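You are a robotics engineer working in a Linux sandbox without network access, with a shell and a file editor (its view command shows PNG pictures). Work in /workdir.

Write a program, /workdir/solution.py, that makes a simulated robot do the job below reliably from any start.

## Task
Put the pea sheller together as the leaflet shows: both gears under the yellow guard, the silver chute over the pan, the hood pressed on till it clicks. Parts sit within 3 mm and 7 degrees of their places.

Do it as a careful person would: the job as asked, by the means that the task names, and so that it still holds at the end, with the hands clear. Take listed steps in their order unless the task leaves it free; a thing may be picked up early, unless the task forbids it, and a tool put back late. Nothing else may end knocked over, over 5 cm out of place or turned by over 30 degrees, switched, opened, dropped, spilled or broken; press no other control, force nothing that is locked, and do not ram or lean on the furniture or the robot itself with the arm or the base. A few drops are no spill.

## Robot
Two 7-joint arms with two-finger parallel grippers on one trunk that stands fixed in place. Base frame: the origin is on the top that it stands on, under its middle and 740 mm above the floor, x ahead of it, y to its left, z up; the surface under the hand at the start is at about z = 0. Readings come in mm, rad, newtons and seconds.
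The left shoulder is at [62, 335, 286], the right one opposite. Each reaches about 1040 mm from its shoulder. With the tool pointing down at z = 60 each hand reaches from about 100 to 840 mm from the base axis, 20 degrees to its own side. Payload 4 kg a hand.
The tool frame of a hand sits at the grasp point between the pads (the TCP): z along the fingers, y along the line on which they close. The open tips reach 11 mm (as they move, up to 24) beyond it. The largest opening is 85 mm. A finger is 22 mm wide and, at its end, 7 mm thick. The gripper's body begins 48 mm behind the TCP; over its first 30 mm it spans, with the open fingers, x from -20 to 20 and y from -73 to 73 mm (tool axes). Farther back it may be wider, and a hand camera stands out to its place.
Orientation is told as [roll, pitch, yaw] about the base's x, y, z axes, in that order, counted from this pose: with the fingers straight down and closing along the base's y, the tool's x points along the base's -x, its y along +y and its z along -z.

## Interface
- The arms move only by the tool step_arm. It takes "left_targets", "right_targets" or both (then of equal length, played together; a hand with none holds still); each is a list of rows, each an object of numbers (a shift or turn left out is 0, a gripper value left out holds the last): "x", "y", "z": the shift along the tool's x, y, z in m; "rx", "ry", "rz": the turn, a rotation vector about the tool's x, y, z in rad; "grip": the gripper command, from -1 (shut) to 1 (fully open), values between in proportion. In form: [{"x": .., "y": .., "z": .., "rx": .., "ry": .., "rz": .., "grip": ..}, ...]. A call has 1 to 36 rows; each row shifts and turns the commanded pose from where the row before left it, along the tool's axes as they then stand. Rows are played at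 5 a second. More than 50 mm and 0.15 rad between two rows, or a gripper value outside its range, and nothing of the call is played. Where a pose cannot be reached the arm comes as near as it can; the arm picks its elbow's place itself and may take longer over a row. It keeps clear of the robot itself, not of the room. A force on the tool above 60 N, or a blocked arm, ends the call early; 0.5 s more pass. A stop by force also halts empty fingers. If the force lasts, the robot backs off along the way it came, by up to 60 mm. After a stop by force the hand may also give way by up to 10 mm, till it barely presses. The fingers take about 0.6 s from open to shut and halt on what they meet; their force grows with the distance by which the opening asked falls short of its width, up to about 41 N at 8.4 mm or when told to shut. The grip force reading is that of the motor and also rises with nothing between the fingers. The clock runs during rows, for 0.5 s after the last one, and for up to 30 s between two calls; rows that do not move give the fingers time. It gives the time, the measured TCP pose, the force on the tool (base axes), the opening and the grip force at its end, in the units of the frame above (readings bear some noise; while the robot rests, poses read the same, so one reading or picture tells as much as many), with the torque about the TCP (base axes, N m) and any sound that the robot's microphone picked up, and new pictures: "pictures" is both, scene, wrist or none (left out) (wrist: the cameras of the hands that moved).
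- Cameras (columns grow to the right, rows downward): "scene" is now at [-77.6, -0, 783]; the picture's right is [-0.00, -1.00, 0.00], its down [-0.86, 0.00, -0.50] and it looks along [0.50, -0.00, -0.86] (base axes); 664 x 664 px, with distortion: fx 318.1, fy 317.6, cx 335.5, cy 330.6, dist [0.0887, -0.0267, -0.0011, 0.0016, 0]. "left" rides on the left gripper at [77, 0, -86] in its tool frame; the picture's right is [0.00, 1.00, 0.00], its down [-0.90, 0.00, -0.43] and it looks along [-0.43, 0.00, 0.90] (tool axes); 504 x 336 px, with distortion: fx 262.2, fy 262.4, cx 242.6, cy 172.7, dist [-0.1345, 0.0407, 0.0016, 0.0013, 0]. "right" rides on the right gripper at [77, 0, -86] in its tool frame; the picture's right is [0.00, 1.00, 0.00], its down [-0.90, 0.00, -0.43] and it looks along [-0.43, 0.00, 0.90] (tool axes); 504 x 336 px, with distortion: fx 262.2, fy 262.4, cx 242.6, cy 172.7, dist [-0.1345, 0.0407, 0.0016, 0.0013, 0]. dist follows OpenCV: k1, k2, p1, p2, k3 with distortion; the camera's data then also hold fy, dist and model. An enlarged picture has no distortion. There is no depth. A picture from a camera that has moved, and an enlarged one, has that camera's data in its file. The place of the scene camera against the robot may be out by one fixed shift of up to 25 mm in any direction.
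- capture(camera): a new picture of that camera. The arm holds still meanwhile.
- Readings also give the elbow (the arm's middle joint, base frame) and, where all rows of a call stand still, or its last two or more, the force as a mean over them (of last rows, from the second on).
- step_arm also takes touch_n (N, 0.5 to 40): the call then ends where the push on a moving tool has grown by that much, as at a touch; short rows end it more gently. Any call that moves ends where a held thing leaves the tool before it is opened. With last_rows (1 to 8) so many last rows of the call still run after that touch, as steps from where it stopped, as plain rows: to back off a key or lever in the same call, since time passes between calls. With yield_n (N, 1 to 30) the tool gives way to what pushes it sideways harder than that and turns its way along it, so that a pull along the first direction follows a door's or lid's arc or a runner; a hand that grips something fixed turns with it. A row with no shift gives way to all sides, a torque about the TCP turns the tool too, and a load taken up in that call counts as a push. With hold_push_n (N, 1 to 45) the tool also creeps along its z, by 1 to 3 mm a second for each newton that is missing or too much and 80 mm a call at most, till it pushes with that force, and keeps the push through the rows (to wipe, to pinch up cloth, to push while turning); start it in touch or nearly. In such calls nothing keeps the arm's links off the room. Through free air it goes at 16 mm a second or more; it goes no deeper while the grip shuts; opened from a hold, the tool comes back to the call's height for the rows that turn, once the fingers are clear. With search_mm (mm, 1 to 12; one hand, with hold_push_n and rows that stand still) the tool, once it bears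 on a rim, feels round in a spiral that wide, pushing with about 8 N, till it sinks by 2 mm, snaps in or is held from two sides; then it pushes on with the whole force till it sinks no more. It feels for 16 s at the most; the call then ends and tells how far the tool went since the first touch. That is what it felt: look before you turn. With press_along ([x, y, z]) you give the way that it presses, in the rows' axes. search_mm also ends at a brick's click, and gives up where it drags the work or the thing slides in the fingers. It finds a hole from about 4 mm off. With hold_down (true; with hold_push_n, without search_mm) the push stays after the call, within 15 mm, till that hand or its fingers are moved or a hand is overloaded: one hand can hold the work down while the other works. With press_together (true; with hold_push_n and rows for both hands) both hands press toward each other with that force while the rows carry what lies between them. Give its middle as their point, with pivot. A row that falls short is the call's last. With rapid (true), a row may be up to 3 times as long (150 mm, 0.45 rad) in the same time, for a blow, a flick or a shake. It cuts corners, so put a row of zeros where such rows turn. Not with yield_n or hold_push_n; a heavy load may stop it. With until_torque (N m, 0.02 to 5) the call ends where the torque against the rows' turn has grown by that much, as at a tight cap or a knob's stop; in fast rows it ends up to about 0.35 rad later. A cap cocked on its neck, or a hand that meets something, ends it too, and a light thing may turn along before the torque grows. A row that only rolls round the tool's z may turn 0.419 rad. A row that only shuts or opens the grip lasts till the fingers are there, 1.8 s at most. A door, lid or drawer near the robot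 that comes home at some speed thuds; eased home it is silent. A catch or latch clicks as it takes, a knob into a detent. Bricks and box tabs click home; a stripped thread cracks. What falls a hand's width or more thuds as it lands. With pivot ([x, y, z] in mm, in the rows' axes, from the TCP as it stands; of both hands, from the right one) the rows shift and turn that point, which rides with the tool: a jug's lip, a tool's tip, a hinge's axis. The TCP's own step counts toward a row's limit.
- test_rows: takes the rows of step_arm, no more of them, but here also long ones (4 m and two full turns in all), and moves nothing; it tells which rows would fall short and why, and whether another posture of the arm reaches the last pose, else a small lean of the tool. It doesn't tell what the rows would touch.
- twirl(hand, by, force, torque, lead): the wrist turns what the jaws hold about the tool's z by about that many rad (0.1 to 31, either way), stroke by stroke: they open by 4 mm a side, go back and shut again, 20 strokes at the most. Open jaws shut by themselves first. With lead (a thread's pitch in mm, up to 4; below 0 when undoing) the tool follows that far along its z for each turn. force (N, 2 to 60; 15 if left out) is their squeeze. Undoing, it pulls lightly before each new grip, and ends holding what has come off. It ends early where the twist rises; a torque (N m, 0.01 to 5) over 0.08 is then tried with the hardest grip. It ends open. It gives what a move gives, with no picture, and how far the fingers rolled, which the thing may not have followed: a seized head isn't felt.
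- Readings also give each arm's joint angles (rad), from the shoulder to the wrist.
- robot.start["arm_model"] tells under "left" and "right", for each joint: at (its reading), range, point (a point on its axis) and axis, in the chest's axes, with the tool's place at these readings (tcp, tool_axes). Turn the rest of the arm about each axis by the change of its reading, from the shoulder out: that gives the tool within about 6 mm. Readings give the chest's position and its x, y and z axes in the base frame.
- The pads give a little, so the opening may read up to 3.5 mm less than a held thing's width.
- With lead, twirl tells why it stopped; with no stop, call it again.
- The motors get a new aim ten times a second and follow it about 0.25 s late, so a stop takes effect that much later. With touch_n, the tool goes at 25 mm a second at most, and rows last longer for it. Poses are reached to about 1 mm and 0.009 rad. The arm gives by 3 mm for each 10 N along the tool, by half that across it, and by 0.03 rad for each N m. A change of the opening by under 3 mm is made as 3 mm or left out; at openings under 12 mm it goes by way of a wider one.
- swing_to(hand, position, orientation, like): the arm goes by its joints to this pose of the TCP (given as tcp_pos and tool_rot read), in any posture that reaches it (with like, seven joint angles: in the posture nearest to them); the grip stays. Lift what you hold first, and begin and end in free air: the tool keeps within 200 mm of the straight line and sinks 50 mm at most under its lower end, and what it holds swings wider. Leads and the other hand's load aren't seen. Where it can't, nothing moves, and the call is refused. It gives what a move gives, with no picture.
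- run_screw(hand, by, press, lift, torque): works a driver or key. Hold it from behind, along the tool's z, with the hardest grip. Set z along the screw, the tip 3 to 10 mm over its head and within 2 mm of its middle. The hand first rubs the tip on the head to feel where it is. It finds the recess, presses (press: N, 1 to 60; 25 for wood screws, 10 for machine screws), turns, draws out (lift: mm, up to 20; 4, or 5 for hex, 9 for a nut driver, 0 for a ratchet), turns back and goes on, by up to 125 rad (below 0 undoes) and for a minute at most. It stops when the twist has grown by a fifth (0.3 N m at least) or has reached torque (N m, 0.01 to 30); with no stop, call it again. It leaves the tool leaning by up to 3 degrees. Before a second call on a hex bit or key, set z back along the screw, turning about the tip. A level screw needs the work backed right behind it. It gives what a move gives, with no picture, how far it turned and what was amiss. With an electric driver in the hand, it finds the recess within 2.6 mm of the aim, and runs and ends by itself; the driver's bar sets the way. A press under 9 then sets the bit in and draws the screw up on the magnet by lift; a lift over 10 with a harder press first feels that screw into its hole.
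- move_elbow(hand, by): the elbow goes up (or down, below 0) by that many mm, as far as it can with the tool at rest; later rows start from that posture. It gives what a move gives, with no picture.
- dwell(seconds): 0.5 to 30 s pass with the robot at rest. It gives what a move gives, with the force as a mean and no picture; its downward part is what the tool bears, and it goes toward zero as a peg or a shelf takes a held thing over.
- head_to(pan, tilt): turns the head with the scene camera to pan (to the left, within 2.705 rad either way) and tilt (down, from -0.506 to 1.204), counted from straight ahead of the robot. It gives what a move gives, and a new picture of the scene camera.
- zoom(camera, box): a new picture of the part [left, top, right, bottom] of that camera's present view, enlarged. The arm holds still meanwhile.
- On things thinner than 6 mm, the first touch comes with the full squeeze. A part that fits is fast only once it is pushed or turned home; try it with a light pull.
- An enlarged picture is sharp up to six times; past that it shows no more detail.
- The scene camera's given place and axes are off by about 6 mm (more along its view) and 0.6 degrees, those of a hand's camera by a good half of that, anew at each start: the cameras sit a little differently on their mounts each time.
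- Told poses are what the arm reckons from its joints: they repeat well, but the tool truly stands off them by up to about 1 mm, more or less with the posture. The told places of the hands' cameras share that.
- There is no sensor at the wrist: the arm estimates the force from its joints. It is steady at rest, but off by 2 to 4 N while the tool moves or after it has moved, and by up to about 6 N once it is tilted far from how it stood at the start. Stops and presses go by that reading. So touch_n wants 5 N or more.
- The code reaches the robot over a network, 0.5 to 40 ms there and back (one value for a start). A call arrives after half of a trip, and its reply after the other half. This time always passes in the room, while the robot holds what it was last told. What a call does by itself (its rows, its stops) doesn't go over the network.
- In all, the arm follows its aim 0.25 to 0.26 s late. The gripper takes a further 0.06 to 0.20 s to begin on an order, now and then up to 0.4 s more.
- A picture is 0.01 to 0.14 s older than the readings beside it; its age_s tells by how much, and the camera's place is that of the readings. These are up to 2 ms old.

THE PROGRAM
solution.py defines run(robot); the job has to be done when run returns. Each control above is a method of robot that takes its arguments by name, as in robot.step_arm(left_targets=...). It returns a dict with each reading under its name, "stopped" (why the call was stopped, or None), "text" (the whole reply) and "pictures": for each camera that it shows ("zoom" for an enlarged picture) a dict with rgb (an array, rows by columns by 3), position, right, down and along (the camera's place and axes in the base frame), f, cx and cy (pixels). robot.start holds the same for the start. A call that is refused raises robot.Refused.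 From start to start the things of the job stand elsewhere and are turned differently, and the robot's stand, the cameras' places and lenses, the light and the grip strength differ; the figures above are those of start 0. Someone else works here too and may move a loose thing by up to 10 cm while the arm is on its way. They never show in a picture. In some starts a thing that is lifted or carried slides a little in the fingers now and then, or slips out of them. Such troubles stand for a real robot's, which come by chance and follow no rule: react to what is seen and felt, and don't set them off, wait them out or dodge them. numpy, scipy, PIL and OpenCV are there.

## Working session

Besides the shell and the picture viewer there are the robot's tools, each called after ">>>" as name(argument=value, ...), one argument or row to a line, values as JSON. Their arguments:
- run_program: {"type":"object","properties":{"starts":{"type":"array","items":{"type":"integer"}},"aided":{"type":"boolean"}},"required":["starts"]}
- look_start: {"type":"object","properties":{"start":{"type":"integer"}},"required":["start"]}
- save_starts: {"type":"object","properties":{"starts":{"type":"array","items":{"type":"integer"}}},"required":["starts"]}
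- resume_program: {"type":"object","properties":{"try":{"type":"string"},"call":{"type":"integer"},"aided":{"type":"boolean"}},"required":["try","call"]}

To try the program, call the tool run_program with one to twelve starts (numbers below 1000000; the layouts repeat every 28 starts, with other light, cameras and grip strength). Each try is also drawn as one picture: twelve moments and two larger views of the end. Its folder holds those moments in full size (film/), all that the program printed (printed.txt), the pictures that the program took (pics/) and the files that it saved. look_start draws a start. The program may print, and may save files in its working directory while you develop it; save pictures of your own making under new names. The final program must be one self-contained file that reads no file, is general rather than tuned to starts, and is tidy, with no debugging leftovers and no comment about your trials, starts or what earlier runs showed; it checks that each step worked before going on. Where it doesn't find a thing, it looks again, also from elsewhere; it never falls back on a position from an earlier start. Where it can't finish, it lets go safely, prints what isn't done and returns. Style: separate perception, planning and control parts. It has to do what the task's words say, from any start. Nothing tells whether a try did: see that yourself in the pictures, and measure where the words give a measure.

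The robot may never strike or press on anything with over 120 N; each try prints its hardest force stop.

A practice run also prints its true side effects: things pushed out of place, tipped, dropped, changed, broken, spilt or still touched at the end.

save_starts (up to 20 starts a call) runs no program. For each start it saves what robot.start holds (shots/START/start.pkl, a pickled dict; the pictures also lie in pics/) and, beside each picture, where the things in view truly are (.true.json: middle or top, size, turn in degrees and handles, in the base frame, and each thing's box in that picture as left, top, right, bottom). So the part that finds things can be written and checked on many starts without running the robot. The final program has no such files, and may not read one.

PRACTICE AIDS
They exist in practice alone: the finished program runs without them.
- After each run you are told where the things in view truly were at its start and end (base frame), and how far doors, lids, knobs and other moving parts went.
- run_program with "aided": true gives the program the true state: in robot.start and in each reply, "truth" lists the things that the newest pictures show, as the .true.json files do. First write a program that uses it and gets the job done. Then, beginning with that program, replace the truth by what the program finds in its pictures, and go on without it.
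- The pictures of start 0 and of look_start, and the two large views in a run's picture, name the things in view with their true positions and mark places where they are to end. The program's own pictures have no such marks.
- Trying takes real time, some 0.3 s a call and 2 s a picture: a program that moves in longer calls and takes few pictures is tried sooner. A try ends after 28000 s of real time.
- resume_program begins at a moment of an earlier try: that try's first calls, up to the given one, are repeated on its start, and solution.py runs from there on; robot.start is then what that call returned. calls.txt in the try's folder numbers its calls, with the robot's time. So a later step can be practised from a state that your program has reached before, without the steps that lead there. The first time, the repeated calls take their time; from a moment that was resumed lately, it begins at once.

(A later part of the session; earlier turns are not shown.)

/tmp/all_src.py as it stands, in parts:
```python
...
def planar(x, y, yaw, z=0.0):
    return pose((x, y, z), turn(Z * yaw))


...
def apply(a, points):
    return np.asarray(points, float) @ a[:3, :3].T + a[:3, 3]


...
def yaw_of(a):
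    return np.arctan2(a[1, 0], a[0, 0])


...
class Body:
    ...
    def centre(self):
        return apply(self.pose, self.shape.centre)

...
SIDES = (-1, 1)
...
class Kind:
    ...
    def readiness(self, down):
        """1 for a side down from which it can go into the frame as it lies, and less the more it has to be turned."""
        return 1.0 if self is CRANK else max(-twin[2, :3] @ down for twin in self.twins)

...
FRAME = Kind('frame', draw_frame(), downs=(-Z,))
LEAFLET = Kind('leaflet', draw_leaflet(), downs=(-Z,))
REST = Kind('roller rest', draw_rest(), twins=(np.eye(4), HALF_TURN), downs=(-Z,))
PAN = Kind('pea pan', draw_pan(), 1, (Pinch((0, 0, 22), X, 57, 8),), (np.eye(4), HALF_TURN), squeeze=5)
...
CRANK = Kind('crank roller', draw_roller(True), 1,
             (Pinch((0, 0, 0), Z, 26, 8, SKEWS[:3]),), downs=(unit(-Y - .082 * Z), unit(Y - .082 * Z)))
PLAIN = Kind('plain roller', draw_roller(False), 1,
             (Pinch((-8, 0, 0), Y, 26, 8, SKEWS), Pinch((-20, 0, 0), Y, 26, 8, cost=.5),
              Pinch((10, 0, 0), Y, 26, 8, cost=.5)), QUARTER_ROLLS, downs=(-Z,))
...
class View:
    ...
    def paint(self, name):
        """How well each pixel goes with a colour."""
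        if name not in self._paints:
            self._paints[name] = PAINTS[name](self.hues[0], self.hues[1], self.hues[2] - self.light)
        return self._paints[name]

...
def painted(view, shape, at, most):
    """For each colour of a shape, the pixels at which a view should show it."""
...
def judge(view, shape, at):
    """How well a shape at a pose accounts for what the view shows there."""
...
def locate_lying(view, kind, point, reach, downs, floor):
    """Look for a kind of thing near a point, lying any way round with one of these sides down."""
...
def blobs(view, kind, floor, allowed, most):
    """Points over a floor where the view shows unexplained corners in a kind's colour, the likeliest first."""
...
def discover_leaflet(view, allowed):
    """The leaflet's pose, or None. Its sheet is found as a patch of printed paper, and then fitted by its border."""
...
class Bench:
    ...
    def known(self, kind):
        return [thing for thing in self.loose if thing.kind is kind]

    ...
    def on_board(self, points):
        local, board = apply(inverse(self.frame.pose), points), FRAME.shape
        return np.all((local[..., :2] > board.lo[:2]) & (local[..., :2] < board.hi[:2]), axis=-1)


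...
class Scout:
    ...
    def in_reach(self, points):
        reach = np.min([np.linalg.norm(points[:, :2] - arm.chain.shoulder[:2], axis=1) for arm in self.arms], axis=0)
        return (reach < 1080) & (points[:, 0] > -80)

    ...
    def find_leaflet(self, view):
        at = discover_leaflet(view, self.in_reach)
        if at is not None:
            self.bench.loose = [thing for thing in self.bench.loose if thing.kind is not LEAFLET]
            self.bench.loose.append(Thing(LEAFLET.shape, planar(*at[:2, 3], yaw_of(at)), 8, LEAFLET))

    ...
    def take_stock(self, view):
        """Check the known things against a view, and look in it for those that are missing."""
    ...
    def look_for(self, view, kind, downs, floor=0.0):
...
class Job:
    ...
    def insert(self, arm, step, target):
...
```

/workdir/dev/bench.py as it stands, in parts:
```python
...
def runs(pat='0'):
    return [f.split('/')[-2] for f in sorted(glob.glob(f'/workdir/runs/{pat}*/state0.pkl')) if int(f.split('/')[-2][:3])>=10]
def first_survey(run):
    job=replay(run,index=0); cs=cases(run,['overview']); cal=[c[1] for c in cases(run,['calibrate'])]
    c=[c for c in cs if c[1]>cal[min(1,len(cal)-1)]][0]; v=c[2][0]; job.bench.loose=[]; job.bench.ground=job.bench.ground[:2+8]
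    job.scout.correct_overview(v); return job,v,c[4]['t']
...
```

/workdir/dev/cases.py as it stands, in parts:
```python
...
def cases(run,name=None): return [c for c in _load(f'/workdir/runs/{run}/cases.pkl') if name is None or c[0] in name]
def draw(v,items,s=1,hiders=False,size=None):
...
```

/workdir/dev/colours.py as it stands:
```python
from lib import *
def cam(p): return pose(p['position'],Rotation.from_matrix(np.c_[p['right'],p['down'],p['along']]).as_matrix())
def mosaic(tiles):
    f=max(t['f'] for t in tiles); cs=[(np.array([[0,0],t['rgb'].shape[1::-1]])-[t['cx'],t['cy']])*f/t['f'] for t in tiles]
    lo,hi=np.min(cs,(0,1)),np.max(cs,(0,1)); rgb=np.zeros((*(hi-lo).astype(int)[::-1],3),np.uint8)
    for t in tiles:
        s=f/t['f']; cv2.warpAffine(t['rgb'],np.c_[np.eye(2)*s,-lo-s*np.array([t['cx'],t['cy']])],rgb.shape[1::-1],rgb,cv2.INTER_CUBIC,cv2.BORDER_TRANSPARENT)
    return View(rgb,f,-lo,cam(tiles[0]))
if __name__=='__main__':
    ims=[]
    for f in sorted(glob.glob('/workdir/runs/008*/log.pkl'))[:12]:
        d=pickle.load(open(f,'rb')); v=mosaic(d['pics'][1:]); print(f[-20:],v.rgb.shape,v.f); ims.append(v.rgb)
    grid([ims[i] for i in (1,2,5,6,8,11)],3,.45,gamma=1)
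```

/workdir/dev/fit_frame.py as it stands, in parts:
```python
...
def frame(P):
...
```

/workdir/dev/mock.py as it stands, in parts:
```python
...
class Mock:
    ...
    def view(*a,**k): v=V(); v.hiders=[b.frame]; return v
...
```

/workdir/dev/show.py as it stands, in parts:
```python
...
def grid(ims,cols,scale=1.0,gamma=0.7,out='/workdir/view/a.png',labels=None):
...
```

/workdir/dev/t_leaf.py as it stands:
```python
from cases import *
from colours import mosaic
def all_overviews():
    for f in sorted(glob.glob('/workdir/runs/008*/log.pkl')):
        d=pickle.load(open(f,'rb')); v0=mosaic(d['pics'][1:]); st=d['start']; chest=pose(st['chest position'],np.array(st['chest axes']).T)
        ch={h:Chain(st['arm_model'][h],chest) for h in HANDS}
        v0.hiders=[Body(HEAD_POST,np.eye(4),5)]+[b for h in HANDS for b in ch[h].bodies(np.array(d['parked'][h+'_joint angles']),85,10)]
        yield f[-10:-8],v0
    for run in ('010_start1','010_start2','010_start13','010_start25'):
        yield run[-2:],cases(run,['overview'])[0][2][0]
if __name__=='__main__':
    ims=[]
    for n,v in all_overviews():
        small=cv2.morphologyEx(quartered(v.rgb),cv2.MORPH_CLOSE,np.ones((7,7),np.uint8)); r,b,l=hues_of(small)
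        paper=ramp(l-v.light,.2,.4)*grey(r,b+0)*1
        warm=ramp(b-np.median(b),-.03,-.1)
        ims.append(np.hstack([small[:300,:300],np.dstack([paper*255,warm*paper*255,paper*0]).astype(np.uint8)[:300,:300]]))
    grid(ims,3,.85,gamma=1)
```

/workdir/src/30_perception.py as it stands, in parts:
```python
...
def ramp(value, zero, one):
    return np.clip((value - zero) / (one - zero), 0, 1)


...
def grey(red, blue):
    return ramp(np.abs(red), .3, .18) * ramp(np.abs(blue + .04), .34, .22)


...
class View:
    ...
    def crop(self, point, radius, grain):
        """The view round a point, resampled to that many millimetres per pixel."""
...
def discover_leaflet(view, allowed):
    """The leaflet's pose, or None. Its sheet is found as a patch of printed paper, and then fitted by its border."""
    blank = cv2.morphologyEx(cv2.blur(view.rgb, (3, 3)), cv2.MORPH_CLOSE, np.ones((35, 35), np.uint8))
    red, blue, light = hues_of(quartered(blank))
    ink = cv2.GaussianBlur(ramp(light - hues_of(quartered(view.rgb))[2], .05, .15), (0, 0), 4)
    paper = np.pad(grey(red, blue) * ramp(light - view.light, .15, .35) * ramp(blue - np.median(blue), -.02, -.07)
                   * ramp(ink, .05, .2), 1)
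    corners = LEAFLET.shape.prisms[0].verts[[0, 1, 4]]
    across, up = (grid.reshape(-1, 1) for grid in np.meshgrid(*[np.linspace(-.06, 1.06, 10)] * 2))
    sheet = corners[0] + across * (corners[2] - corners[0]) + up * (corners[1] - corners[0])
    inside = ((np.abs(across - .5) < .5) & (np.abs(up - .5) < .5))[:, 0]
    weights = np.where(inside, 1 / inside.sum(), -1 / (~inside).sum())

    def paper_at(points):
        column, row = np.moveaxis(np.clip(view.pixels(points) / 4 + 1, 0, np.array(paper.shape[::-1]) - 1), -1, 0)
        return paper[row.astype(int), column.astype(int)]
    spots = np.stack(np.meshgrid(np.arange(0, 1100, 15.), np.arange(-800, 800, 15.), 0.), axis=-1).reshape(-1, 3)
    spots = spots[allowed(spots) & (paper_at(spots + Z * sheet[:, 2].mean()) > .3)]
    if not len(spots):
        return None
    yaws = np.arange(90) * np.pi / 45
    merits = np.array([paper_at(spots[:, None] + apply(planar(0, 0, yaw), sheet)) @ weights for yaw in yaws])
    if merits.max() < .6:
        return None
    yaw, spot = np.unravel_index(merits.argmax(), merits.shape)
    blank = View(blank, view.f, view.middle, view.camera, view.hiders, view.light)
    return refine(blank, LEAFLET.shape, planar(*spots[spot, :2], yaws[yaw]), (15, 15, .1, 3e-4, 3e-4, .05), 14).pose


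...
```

View /workdir/view/a.png

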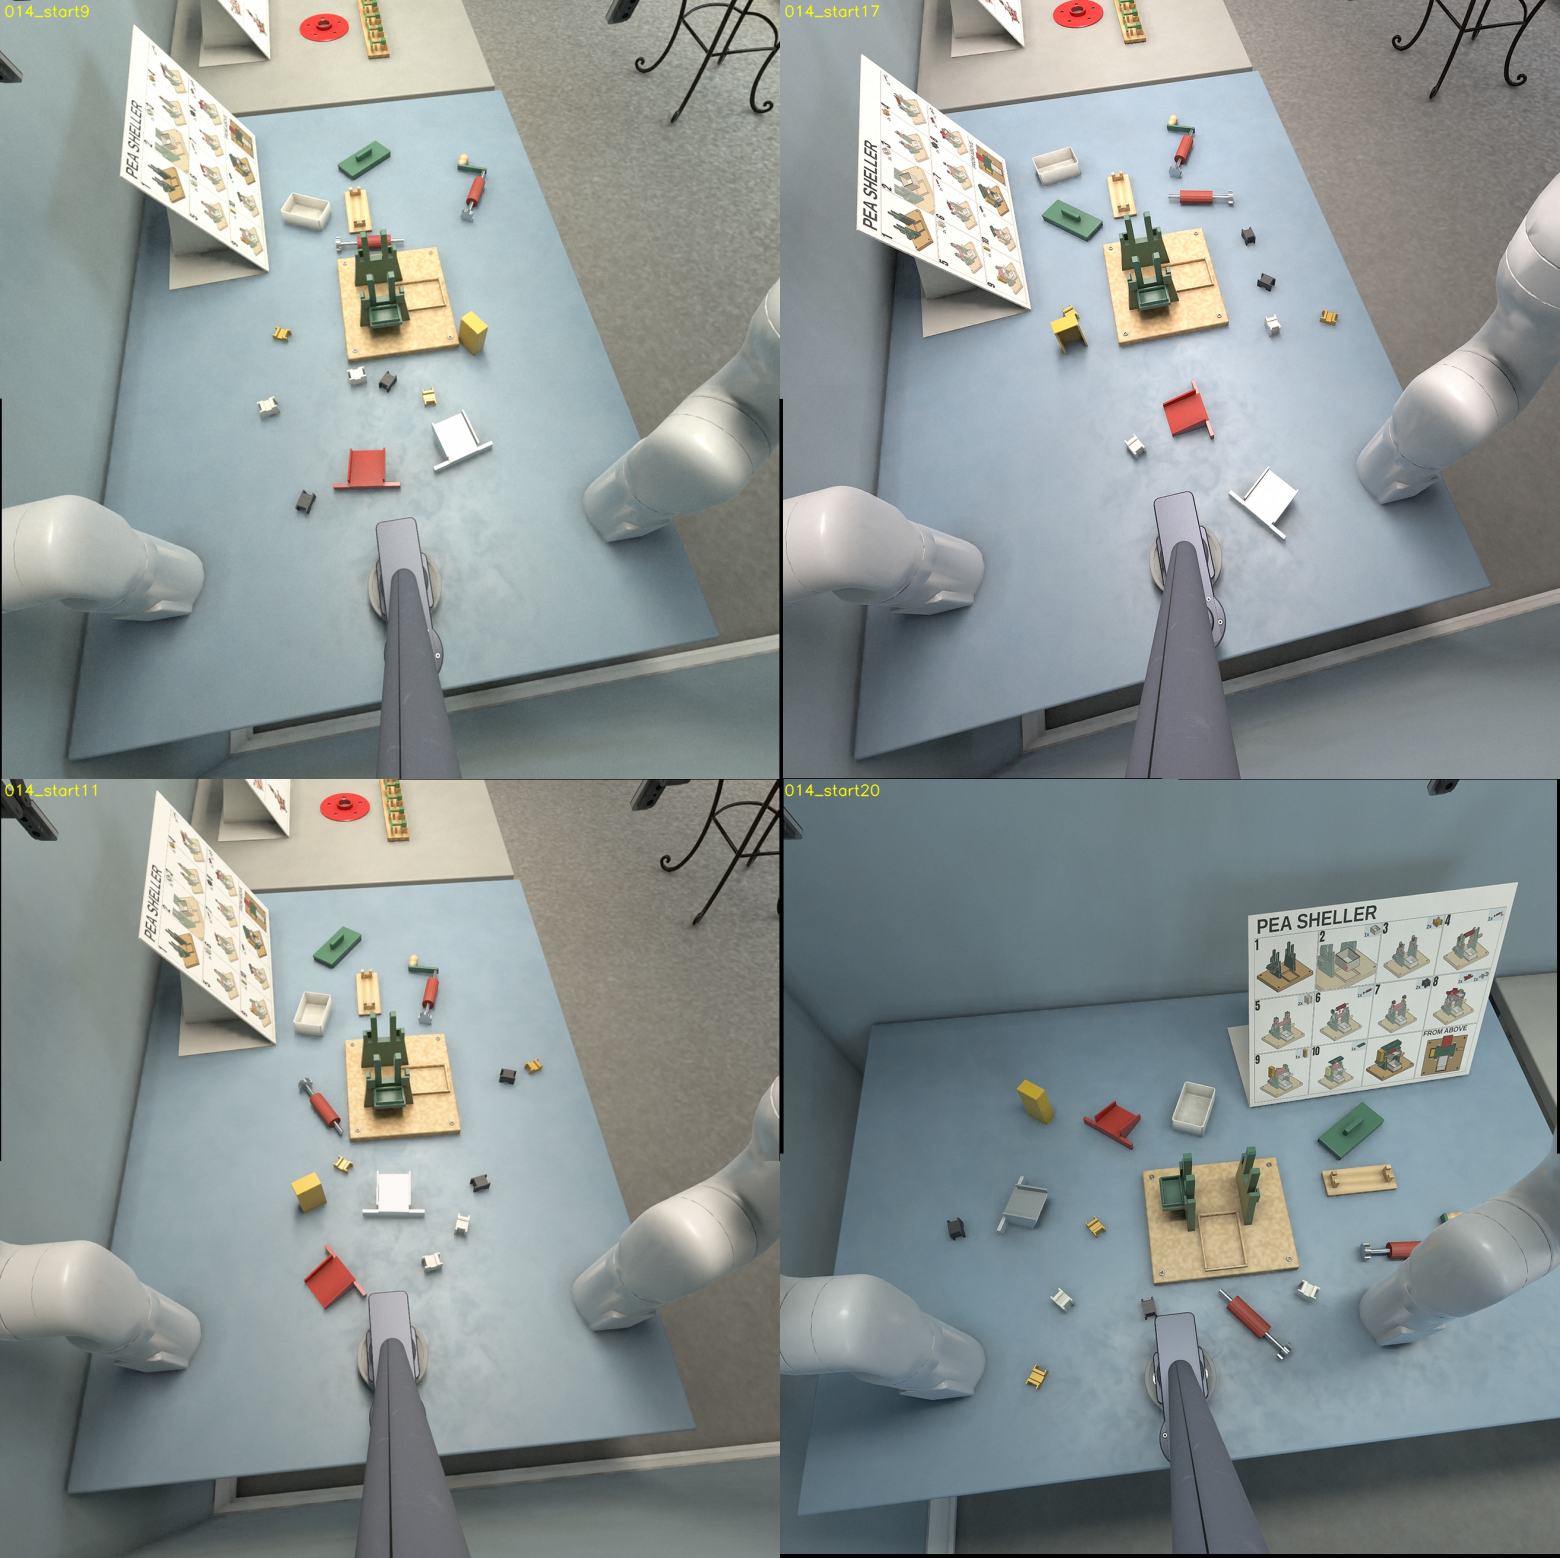

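```bash
cd /workdir/dev; cat > t4.py <<'E'
from bench import *
import inspect
ims=[]
for run in sys.argv[1:]:
    job,v,T=first_survey(run); L={}
    def tr(frame,event,arg):
        if frame.f_code.co_name=='discover_leaflet':
            def loc(frame,event,arg):
                if event=='return': L.update(frame.f_locals)
                return loc
            return loc
    sys.settrace(tr); r=discover_leaflet(v,job.scout.in_reach); sys.settrace(None)
    m=L['merits']; y,s=np.unravel_index(m.argmax(),m.shape); print(run,r is not None,m.max(),L['spots'][s],L['yaws'][y],len(L['spots']))
    at=planar(*L['spots'][s,:2],L['yaws'][y]); im=draw(v,[(LEAFLET.shape,at,run)],size=390); p=cv2.resize((L['paper']*255).astype(np.uint8),im.shape[1::-1])
    ims+=[im,np.dstack([p]*3)]
grid(ims,4,1,gamma=1)
E
python t4.py 014_start9 014_start17 014_start11 011_start19 014_start10 014_start20
```

```text
014_start9 False 0.35900803562132444 [1080.  -95.    0.] 0.5585053606381855 541
014_start17 False 0.5101588489520105 [690. 310.   0.] 0.06981317007977318 954
014_start11 False 0.5356025773928397 [810. 280.   0.] 0.0 910
011_start19 False 0.340161388170802 [1065.  130.    0.] 3.141592653589793 440
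014_start10 True 0.9321439391933382 [675. 280.   0.] 0.0 1036
014_start20 True 0.9780041191261262 [ 555. -365.    0.] 4.747295565424577 1025
```

View /workdir/view/a.png

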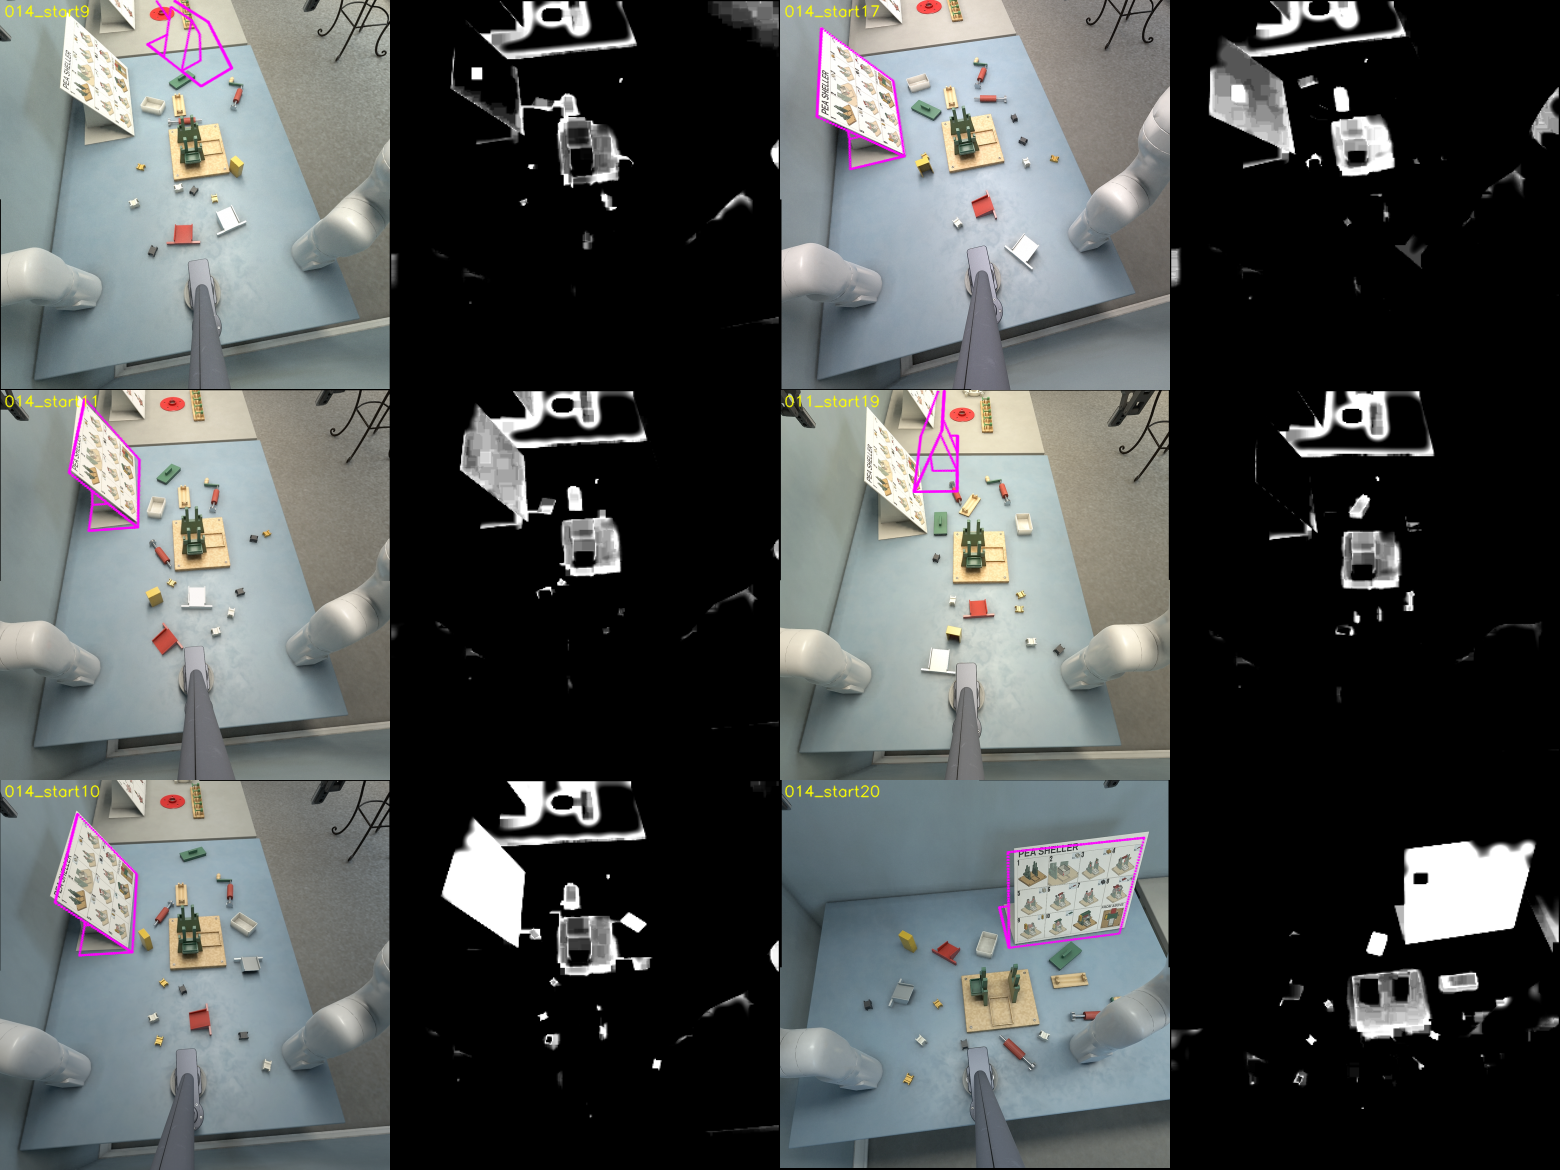

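```bash
cd /workdir; python - <<'E'
import sys; sys.path.insert(0,'dev'); from ed import *
sub('30_perception.py','''    paper = np.pad(grey(red, blue) * ramp(light - view.light, .15, .35) * ramp(blue - np.median(blue), -.02, -.07)
                   * ramp(ink, .05, .2), 1)
''','''    bright = ramp(light - np.percentile(light, 99), -.4, -.2) * ramp(light - view.light, .1, .3)
    paper = np.pad(grey(red, blue) * bright * ramp(ink, .05, .2), 1)
''')
E
cd dev; cat > t5.py <<'E'
from bench import *
from t_leaf import all_overviews
allowed=lambda p:(np.min([np.linalg.norm(p[:,:2]-(62,s*335),axis=1) for s in SIDES],0)<1080)&(p[:,0]>-80)
def views():
    for n,v in list(all_overviews())[:12]: yield n,v
    for run in runs():
        for i,c in enumerate(cases(run,['overview'])[:1]): yield run,c[2][0]
ims=[]
for run,v in views():
    L={}
    def tr(frame,event,arg):
        if frame.f_code.co_name=='discover_leaflet':
            def loc(frame,event,arg):
                if event=='return': L.update(frame.f_locals)
                return loc
            return loc
    sys.settrace(tr); r=discover_leaflet(v,allowed); sys.settrace(None)
    m=L['merits']; y,s=np.unravel_index(m.argmax(),m.shape); far=np.linalg.norm(L['spots']-L['spots'][s],axis=1)>200
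    print(run[-7:],'%.2f/%.2f'%(m.max(),m[:,far].max()),None if r is None else (r[:2,3].round().tolist(),round(yaw_of(r),2)),end=' | ')
    if r is not None: ims.append(draw(v.crop(apply(r,LEAFLET.shape.centre),330,3.4),[(LEAFLET.shape,r,run[-7:])]))
grid(ims,8,1,gamma=1)
E
python t5.py
```

```text
29 0.97/0.43 ([615.0, 334.0], np.float64(0.08)) | 32 0.91/0.45 ([739.0, 290.0], np.float64(-0.11)) | 35 0.93/0.53 ([673.0, -376.0], np.float64(-1.46)) | 37 0.91/0.48 ([788.0, 316.0], np.float64(0.08)) | 40 0.91/0.49 ([760.0, 305.0], np.float64(0.06)) | 44 0.88/0.46 ([794.0, 285.0], np.float64(0.0)) | 48 0.94/0.49 ([552.0, -366.0], np.float64(-1.51)) | 49 0.92/0.47 ([727.0, 316.0], np.float64(-0.07)) | 51 0.98/0.48 ([818.0, 250.0], np.float64(-0.15)) | 52 0.96/0.44 ([818.0, 280.0], np.float64(0.1)) | 58 0.92/0.48 ([707.0, 293.0], np.float64(0.09)) | 66 0.94/0.48 ([697.0, 294.0], np.float64(-0.01)) | _start1 0.92/0.48 ([630.0, 301.0], np.float64(0.07)) | start13 0.97/0.47 ([780.0, 302.0], np.float64(0.07)) | _start2 0.96/0.44 ([715.0, 293.0], np.float64(0.11)) | _start0 0.97/0.50 ([671.0, 306.0], np.float64(0.05)) | _start1 0.92/0.48 ([630.0, 301.0], np.float64(0.07)) | start13 0.97/0.47 ([780.0, 302.0], np.float64(0.07)) | start16 0.91/0.44 ([803.0, 269.0], np.float64(0.01)) | start18 0.93/0.45 ([785.0, 261.0], np.float64(0.01)) | start19 0.76/0.46 ([805.0, 295.0], np.float64(0.16)) | _start2 0.96/0.44 ([715.0, 293.0], np.float64(0.11)) | start21 0.93/0.49 ([717.0, 294.0], np.float64(-0.07)) | _start3 0.93/0.44 ([724.0, 298.0], np.float64(-0.01)) | _start5 0.95/0.47 ([838.0, 256.0], np.float64(0.05)) | _start8 0.94/0.45 ([851.0, 303.0], np.float64(0.09)) | start10 0.95/0.44 ([698.0, 306.0], np.float64(-0.04)) | start11 0.80/0.57 ([859.0, 290.0], np.float64(0.05)) | start12 0.90/0.44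 ([775.0, 331.0], np.float64(0.06)) | start15 0.95/0.43 ([699.0, 250.0], np.float64(0.08)) | start17 0.80/0.47 ([709.0, 302.0], np.float64(0.07)) | start20 0.95/0.48 ([575.0, -399.0], np.float64(-1.5)) | start22 0.93/0.47 ([802.0, 264.0], np.float64(0.04)) | start23 0.97/0.52 ([843.0, 290.0], np.float64(-0.15)) | _start4 0.95/0.47 ([763.0, 271.0], np.float64(-0.12)) | _start6 0.93/0.48 ([820.0, 227.0], np.float64(0.1)) | _start7 0.91/0.54 ([665.0, -400.0], np.float64(-1.47)) | _start9 0.77/0.55 ([811.0, 289.0], np.float64(0.05)) | 
```

View /workdir/view/a.png

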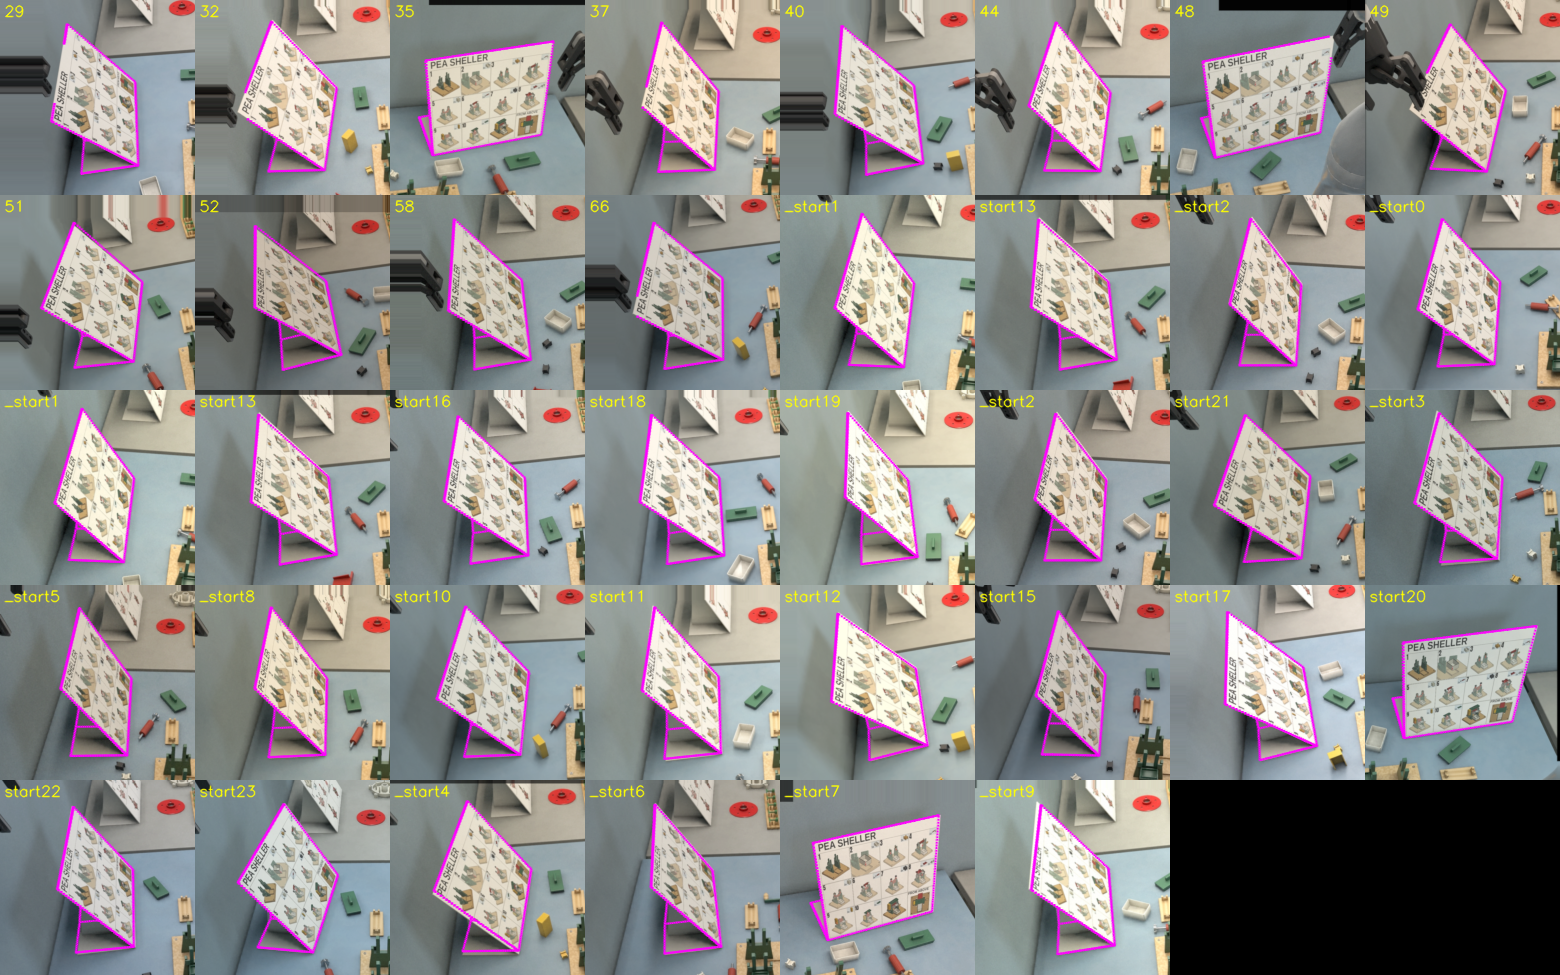

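```bash
cd /workdir/dev; cat > benchall.sh <<'E'
cd /workdir/dev; export OMP_NUM_THREADS=1 OPENBLAS_NUM_THREADS=1; (python bench.py "(${1:-R})[0::2]" > /tmp/a.txt 2>&1 & python bench.py "(${1:-R})[1::2]" > /tmp/b.txt 2>&1; wait); cat /tmp/a.txt /tmp/b.txt | sort | awk 'NF>2{print} {t+=$2} END{print NR, t/NR}'
E
sh benchall.sh; python t4.py 010_start1 >/dev/null; cat > t4.py <<'E'
from bench import *
ims=[]
for run,p in eval(sys.argv[1]):
    job,v,T=first_survey(run); job.scout.find_leaflet(v); job.scout.take_stock(v)
    c=v.crop(np.array([*p,10.]),130,.67); c.hiders=[]
    ims.append(draw(c,[(t.shape,t.pose,run) for t in job.bench.loose if np.linalg.norm(t.centre[:2]-p)<200]+[(FRAME.shape,planar(5000,0,0),run)]))
grid(ims,4,1,gamma=1)
E
python t4.py "[('010_start1',(509,-53)),('010_start1',(655,-254)),('010_start1',(139,-80)),('010_start2',(151,-24)),('011_start18',(511,105)),('014_start4',(863,-196)),('014_start7',(383,-395)),('014_start20',(156,-377))]"
```

```text
010_start1 12s OFF crank roller 240 at [509. -53.]; OFF plain roller 241 at [ 655. -254.]; OFF nylon bearing 96 at [136. -81.]; MISS pressure block[[139, -80], [284, -212]]
010_start2 12s OFF pea pan 530 at [147. -24.]; MISS feed chute[[151, -24]]
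011_start1 15s OFF nylon bearing 96 at [136. -79.]; MISS pressure block[[139, -80], [284, -212]]
011_start18 16s MISS pea pan[[511, 105]]
011_start2 14s OFF pea pan 540 at [136. -23.]; MISS feed chute[[151, -24]]
014_start11 13s OFF pea pan 434 at [264. -24.]; MISS feed chute[[257, -23]]
014_start20 9s OFF crank roller 292 at [ 106. -121.]; OFF plain roller 272 at [ 156. -377.]
014_start4 12s MISS crank roller[[863, -196]]
014_start7 8s OFF crank roller 50 at [ 167. -412.]; MISS plain roller[[383, -395]]
26 12.0385
```

View /workdir/view/a.png

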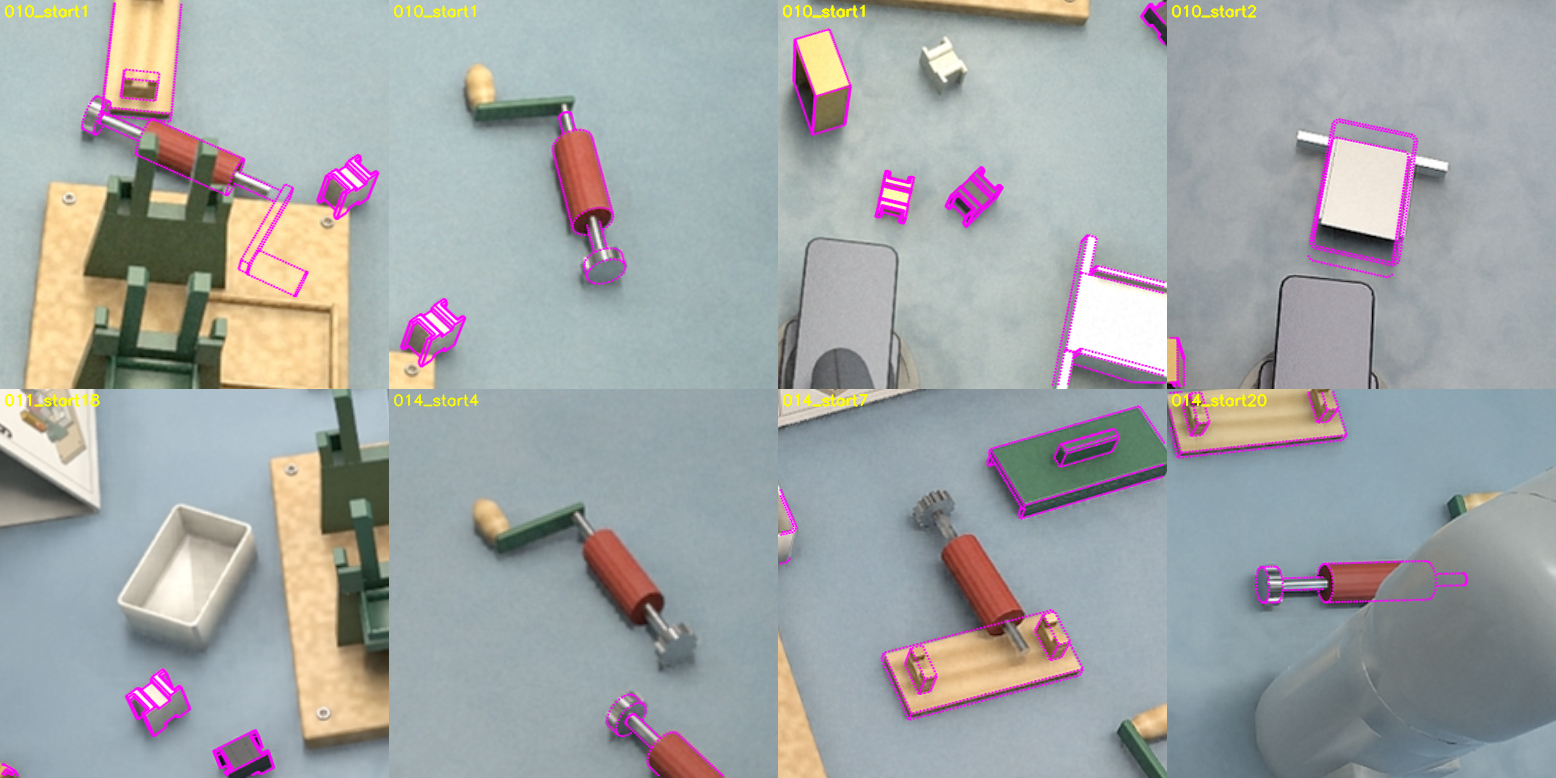

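```bash
cd /workdir; grep -n "discover(" src/*.py dev/debug.py; cat dev/ed.py; cd dev; cat > t6.py <<'E'
from bench import *
for run,kind,p in (('014_start4',CRANK,(863,-196)),('014_start7',PLAIN,(383,-395)),('011_start18',PAN,(511,105)),('014_start20',CRANK,(156,-377)),('010_start1',CRANK,(655,-254))):
    job,v,T=first_survey(run); job.scout.find_leaflet(v); v.hiders+=job.bench.known(LEAFLET); ok=lambda q:job.scout.in_reach(q)&~job.bench.on_board(q)
    job.scout.look_for(v,REST,REST.downs)
    for b in blobs(v,kind,0,ok,6):
        r=locate_lying(v,kind,b,7+.35*kind.shape.radius,[x for x in kind.downs if kind.readiness(x)>.99],0)
        print(run,kind.name,b[:2].round(),'%.2f'%r.score,'rejudged %.2f'%judge(v,kind.shape,r.pose).score,apply(r.pose,kind.shape.centre).round(),{n:round(float(v.paint(n)[s[:,1],s[:,0]].mean()),2) for n,s in painted(v,kind.shape,r.pose,80).items()})
E
python t6.py
```

```text
src/30_perception.py:338:def discover(view, kind, count, allowed, downs, floor=0.0):
src/60_job.py:99:            for at in discover(view, FRAME, 1, self.in_reach, FRAME.downs):
src/60_job.py:168:            for at in discover(view, kind, self.bench.missing(kind), allowed, downs, floor):
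dev/debug.py:91:    def discover(*a):
def sub(p,*pairs):
    p='/workdir/src/'+p if '/' not in p else p; s=open(p).read()
    for a,b in zip(pairs[::2],pairs[1::2]):
        assert s.count(a)==1,(p,a,s.count(a)); s=s.replace(a,b)
    open(p,'w').write(s)
def block(p,start,end,new):
    p='/workdir/src/'+p if '/' not in p else p; s=open(p).read(); assert s.count(start)==1,(start,s.count(start)); a=s.index(start); b=s.index(end,a+1) if end else len(s)
    open(p,'w').write(s[:a]+new+s[b:])
014_start4 crank roller [380. 159.] 0.21 rejudged 0.15 [368. 190.  11.] {'red': 0.55, 'silver': 0.61, 'shade': 1.0}
014_start4 crank roller [ 867. -218.] 0.61 rejudged 0.49 [ 868. -194.   11.] {'red': 0.94, 'silver': 0.96, 'shade': 1.0}
014_start4 crank roller [ 662. -244.] 0.42 rejudged 0.42 [ 698. -252.   11.] {'red': 0.93, 'silver': 0.96, 'shade': 1.0}
014_start7 plain roller [375. 257.] 0.34 rejudged 0.31 [355. 257.  13.] {'red': 0.73, 'silver': 0.82}
014_start7 plain roller [385. 218.] 0.32 rejudged 0.26 [403. 229.  13.] {'red': 0.86, 'silver': 1.0}
014_start7 plain roller [ 185. -369.] 0.80 rejudged 0.79 [ 187. -384.   13.] {'red': 0.94, 'silver': 0.99}
014_start7 plain roller [ 398. -395.] 0.80 rejudged 0.47 [ 387. -399.   13.] {'red': 1.0, 'silver': 0.93}
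011_start18 pea pan [469. 120.] 0.45 rejudged 0.44 [500. 111.  17.] {'white': 1.0}
011_start18 pea pan [ 217. -330.] 0.38 rejudged 0.37 [ 238. -316.   17.] {'white': 1.0}
011_start18 pea pan [ 775. -173.] 0.36 rejudged 0.36 [ 740. -157.   17.] {'white': 0.66}
011_start18 pea pan [ 675. -134.] 0.00 rejudged 0.11 [ 675. -134.   17.] {'white': 0.82}
011_start18 pea pan [337. -54.] 0.26 rejudged 0.26 [364. -56.  17.] {'white': 0.76}
011_start18 pea pan [146.  81.] 0.00 rejudged 0.00 [146.  81.  17.] {'white': 0.98}
014_start20 crank roller [447.  59.] 0.19 rejudged 0.18 [470.  13.  11.] {'red': 0.71, 'silver': 0.54, 'shade': 1.0}
014_start20 crank roller [  59. -127.] 0.65 rejudged 0.68 [ 106. -121.   11.] {'red': 0.9, 'silver': 0.99, 'shade': 1.0}
014_start20 crank roller [ 95. -97.] 0.64 rejudged 0.66 [ 106. -122.   11.] {'red': 0.9, 'silver': 0.99, 'shade': 1.0}
014_start20 crank roller [ 157. -359.] 0.79 rejudged 0.79 [ 178. -403.   11.] {'red': 0.8, 'silver': 0.85}
010_start1 crank roller [ 50. 122.] 0.21 rejudged 0.20 [30. 95. 11.] {'red': 0.8, 'silver': 0.7}
010_start1 crank roller [ 35. 151.] 0.24 rejudged 0.18 [ -5. 104.  11.] {'red': 0.91, 'silver': 0.88, 'shade': 1.0}
010_start1 crank roller [  8. 122.] 0.24 rejudged 0.18 [ -5. 104.  11.] {'red': 0.9, 'silver': 0.86, 'shade': 1.0}
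010_start1 crank roller [ 657. -252.] 0.61 rejudged 0.61 [ 675. -226.   11.] {'red': 0.95, 'silver': 0.97, 'shade': 1.0}
010_start1 crank roller [543. -40.] 0.61 rejudged 0.62 [509. -53.  11.] {'red': 1.0, 'silver': 1.0}
```

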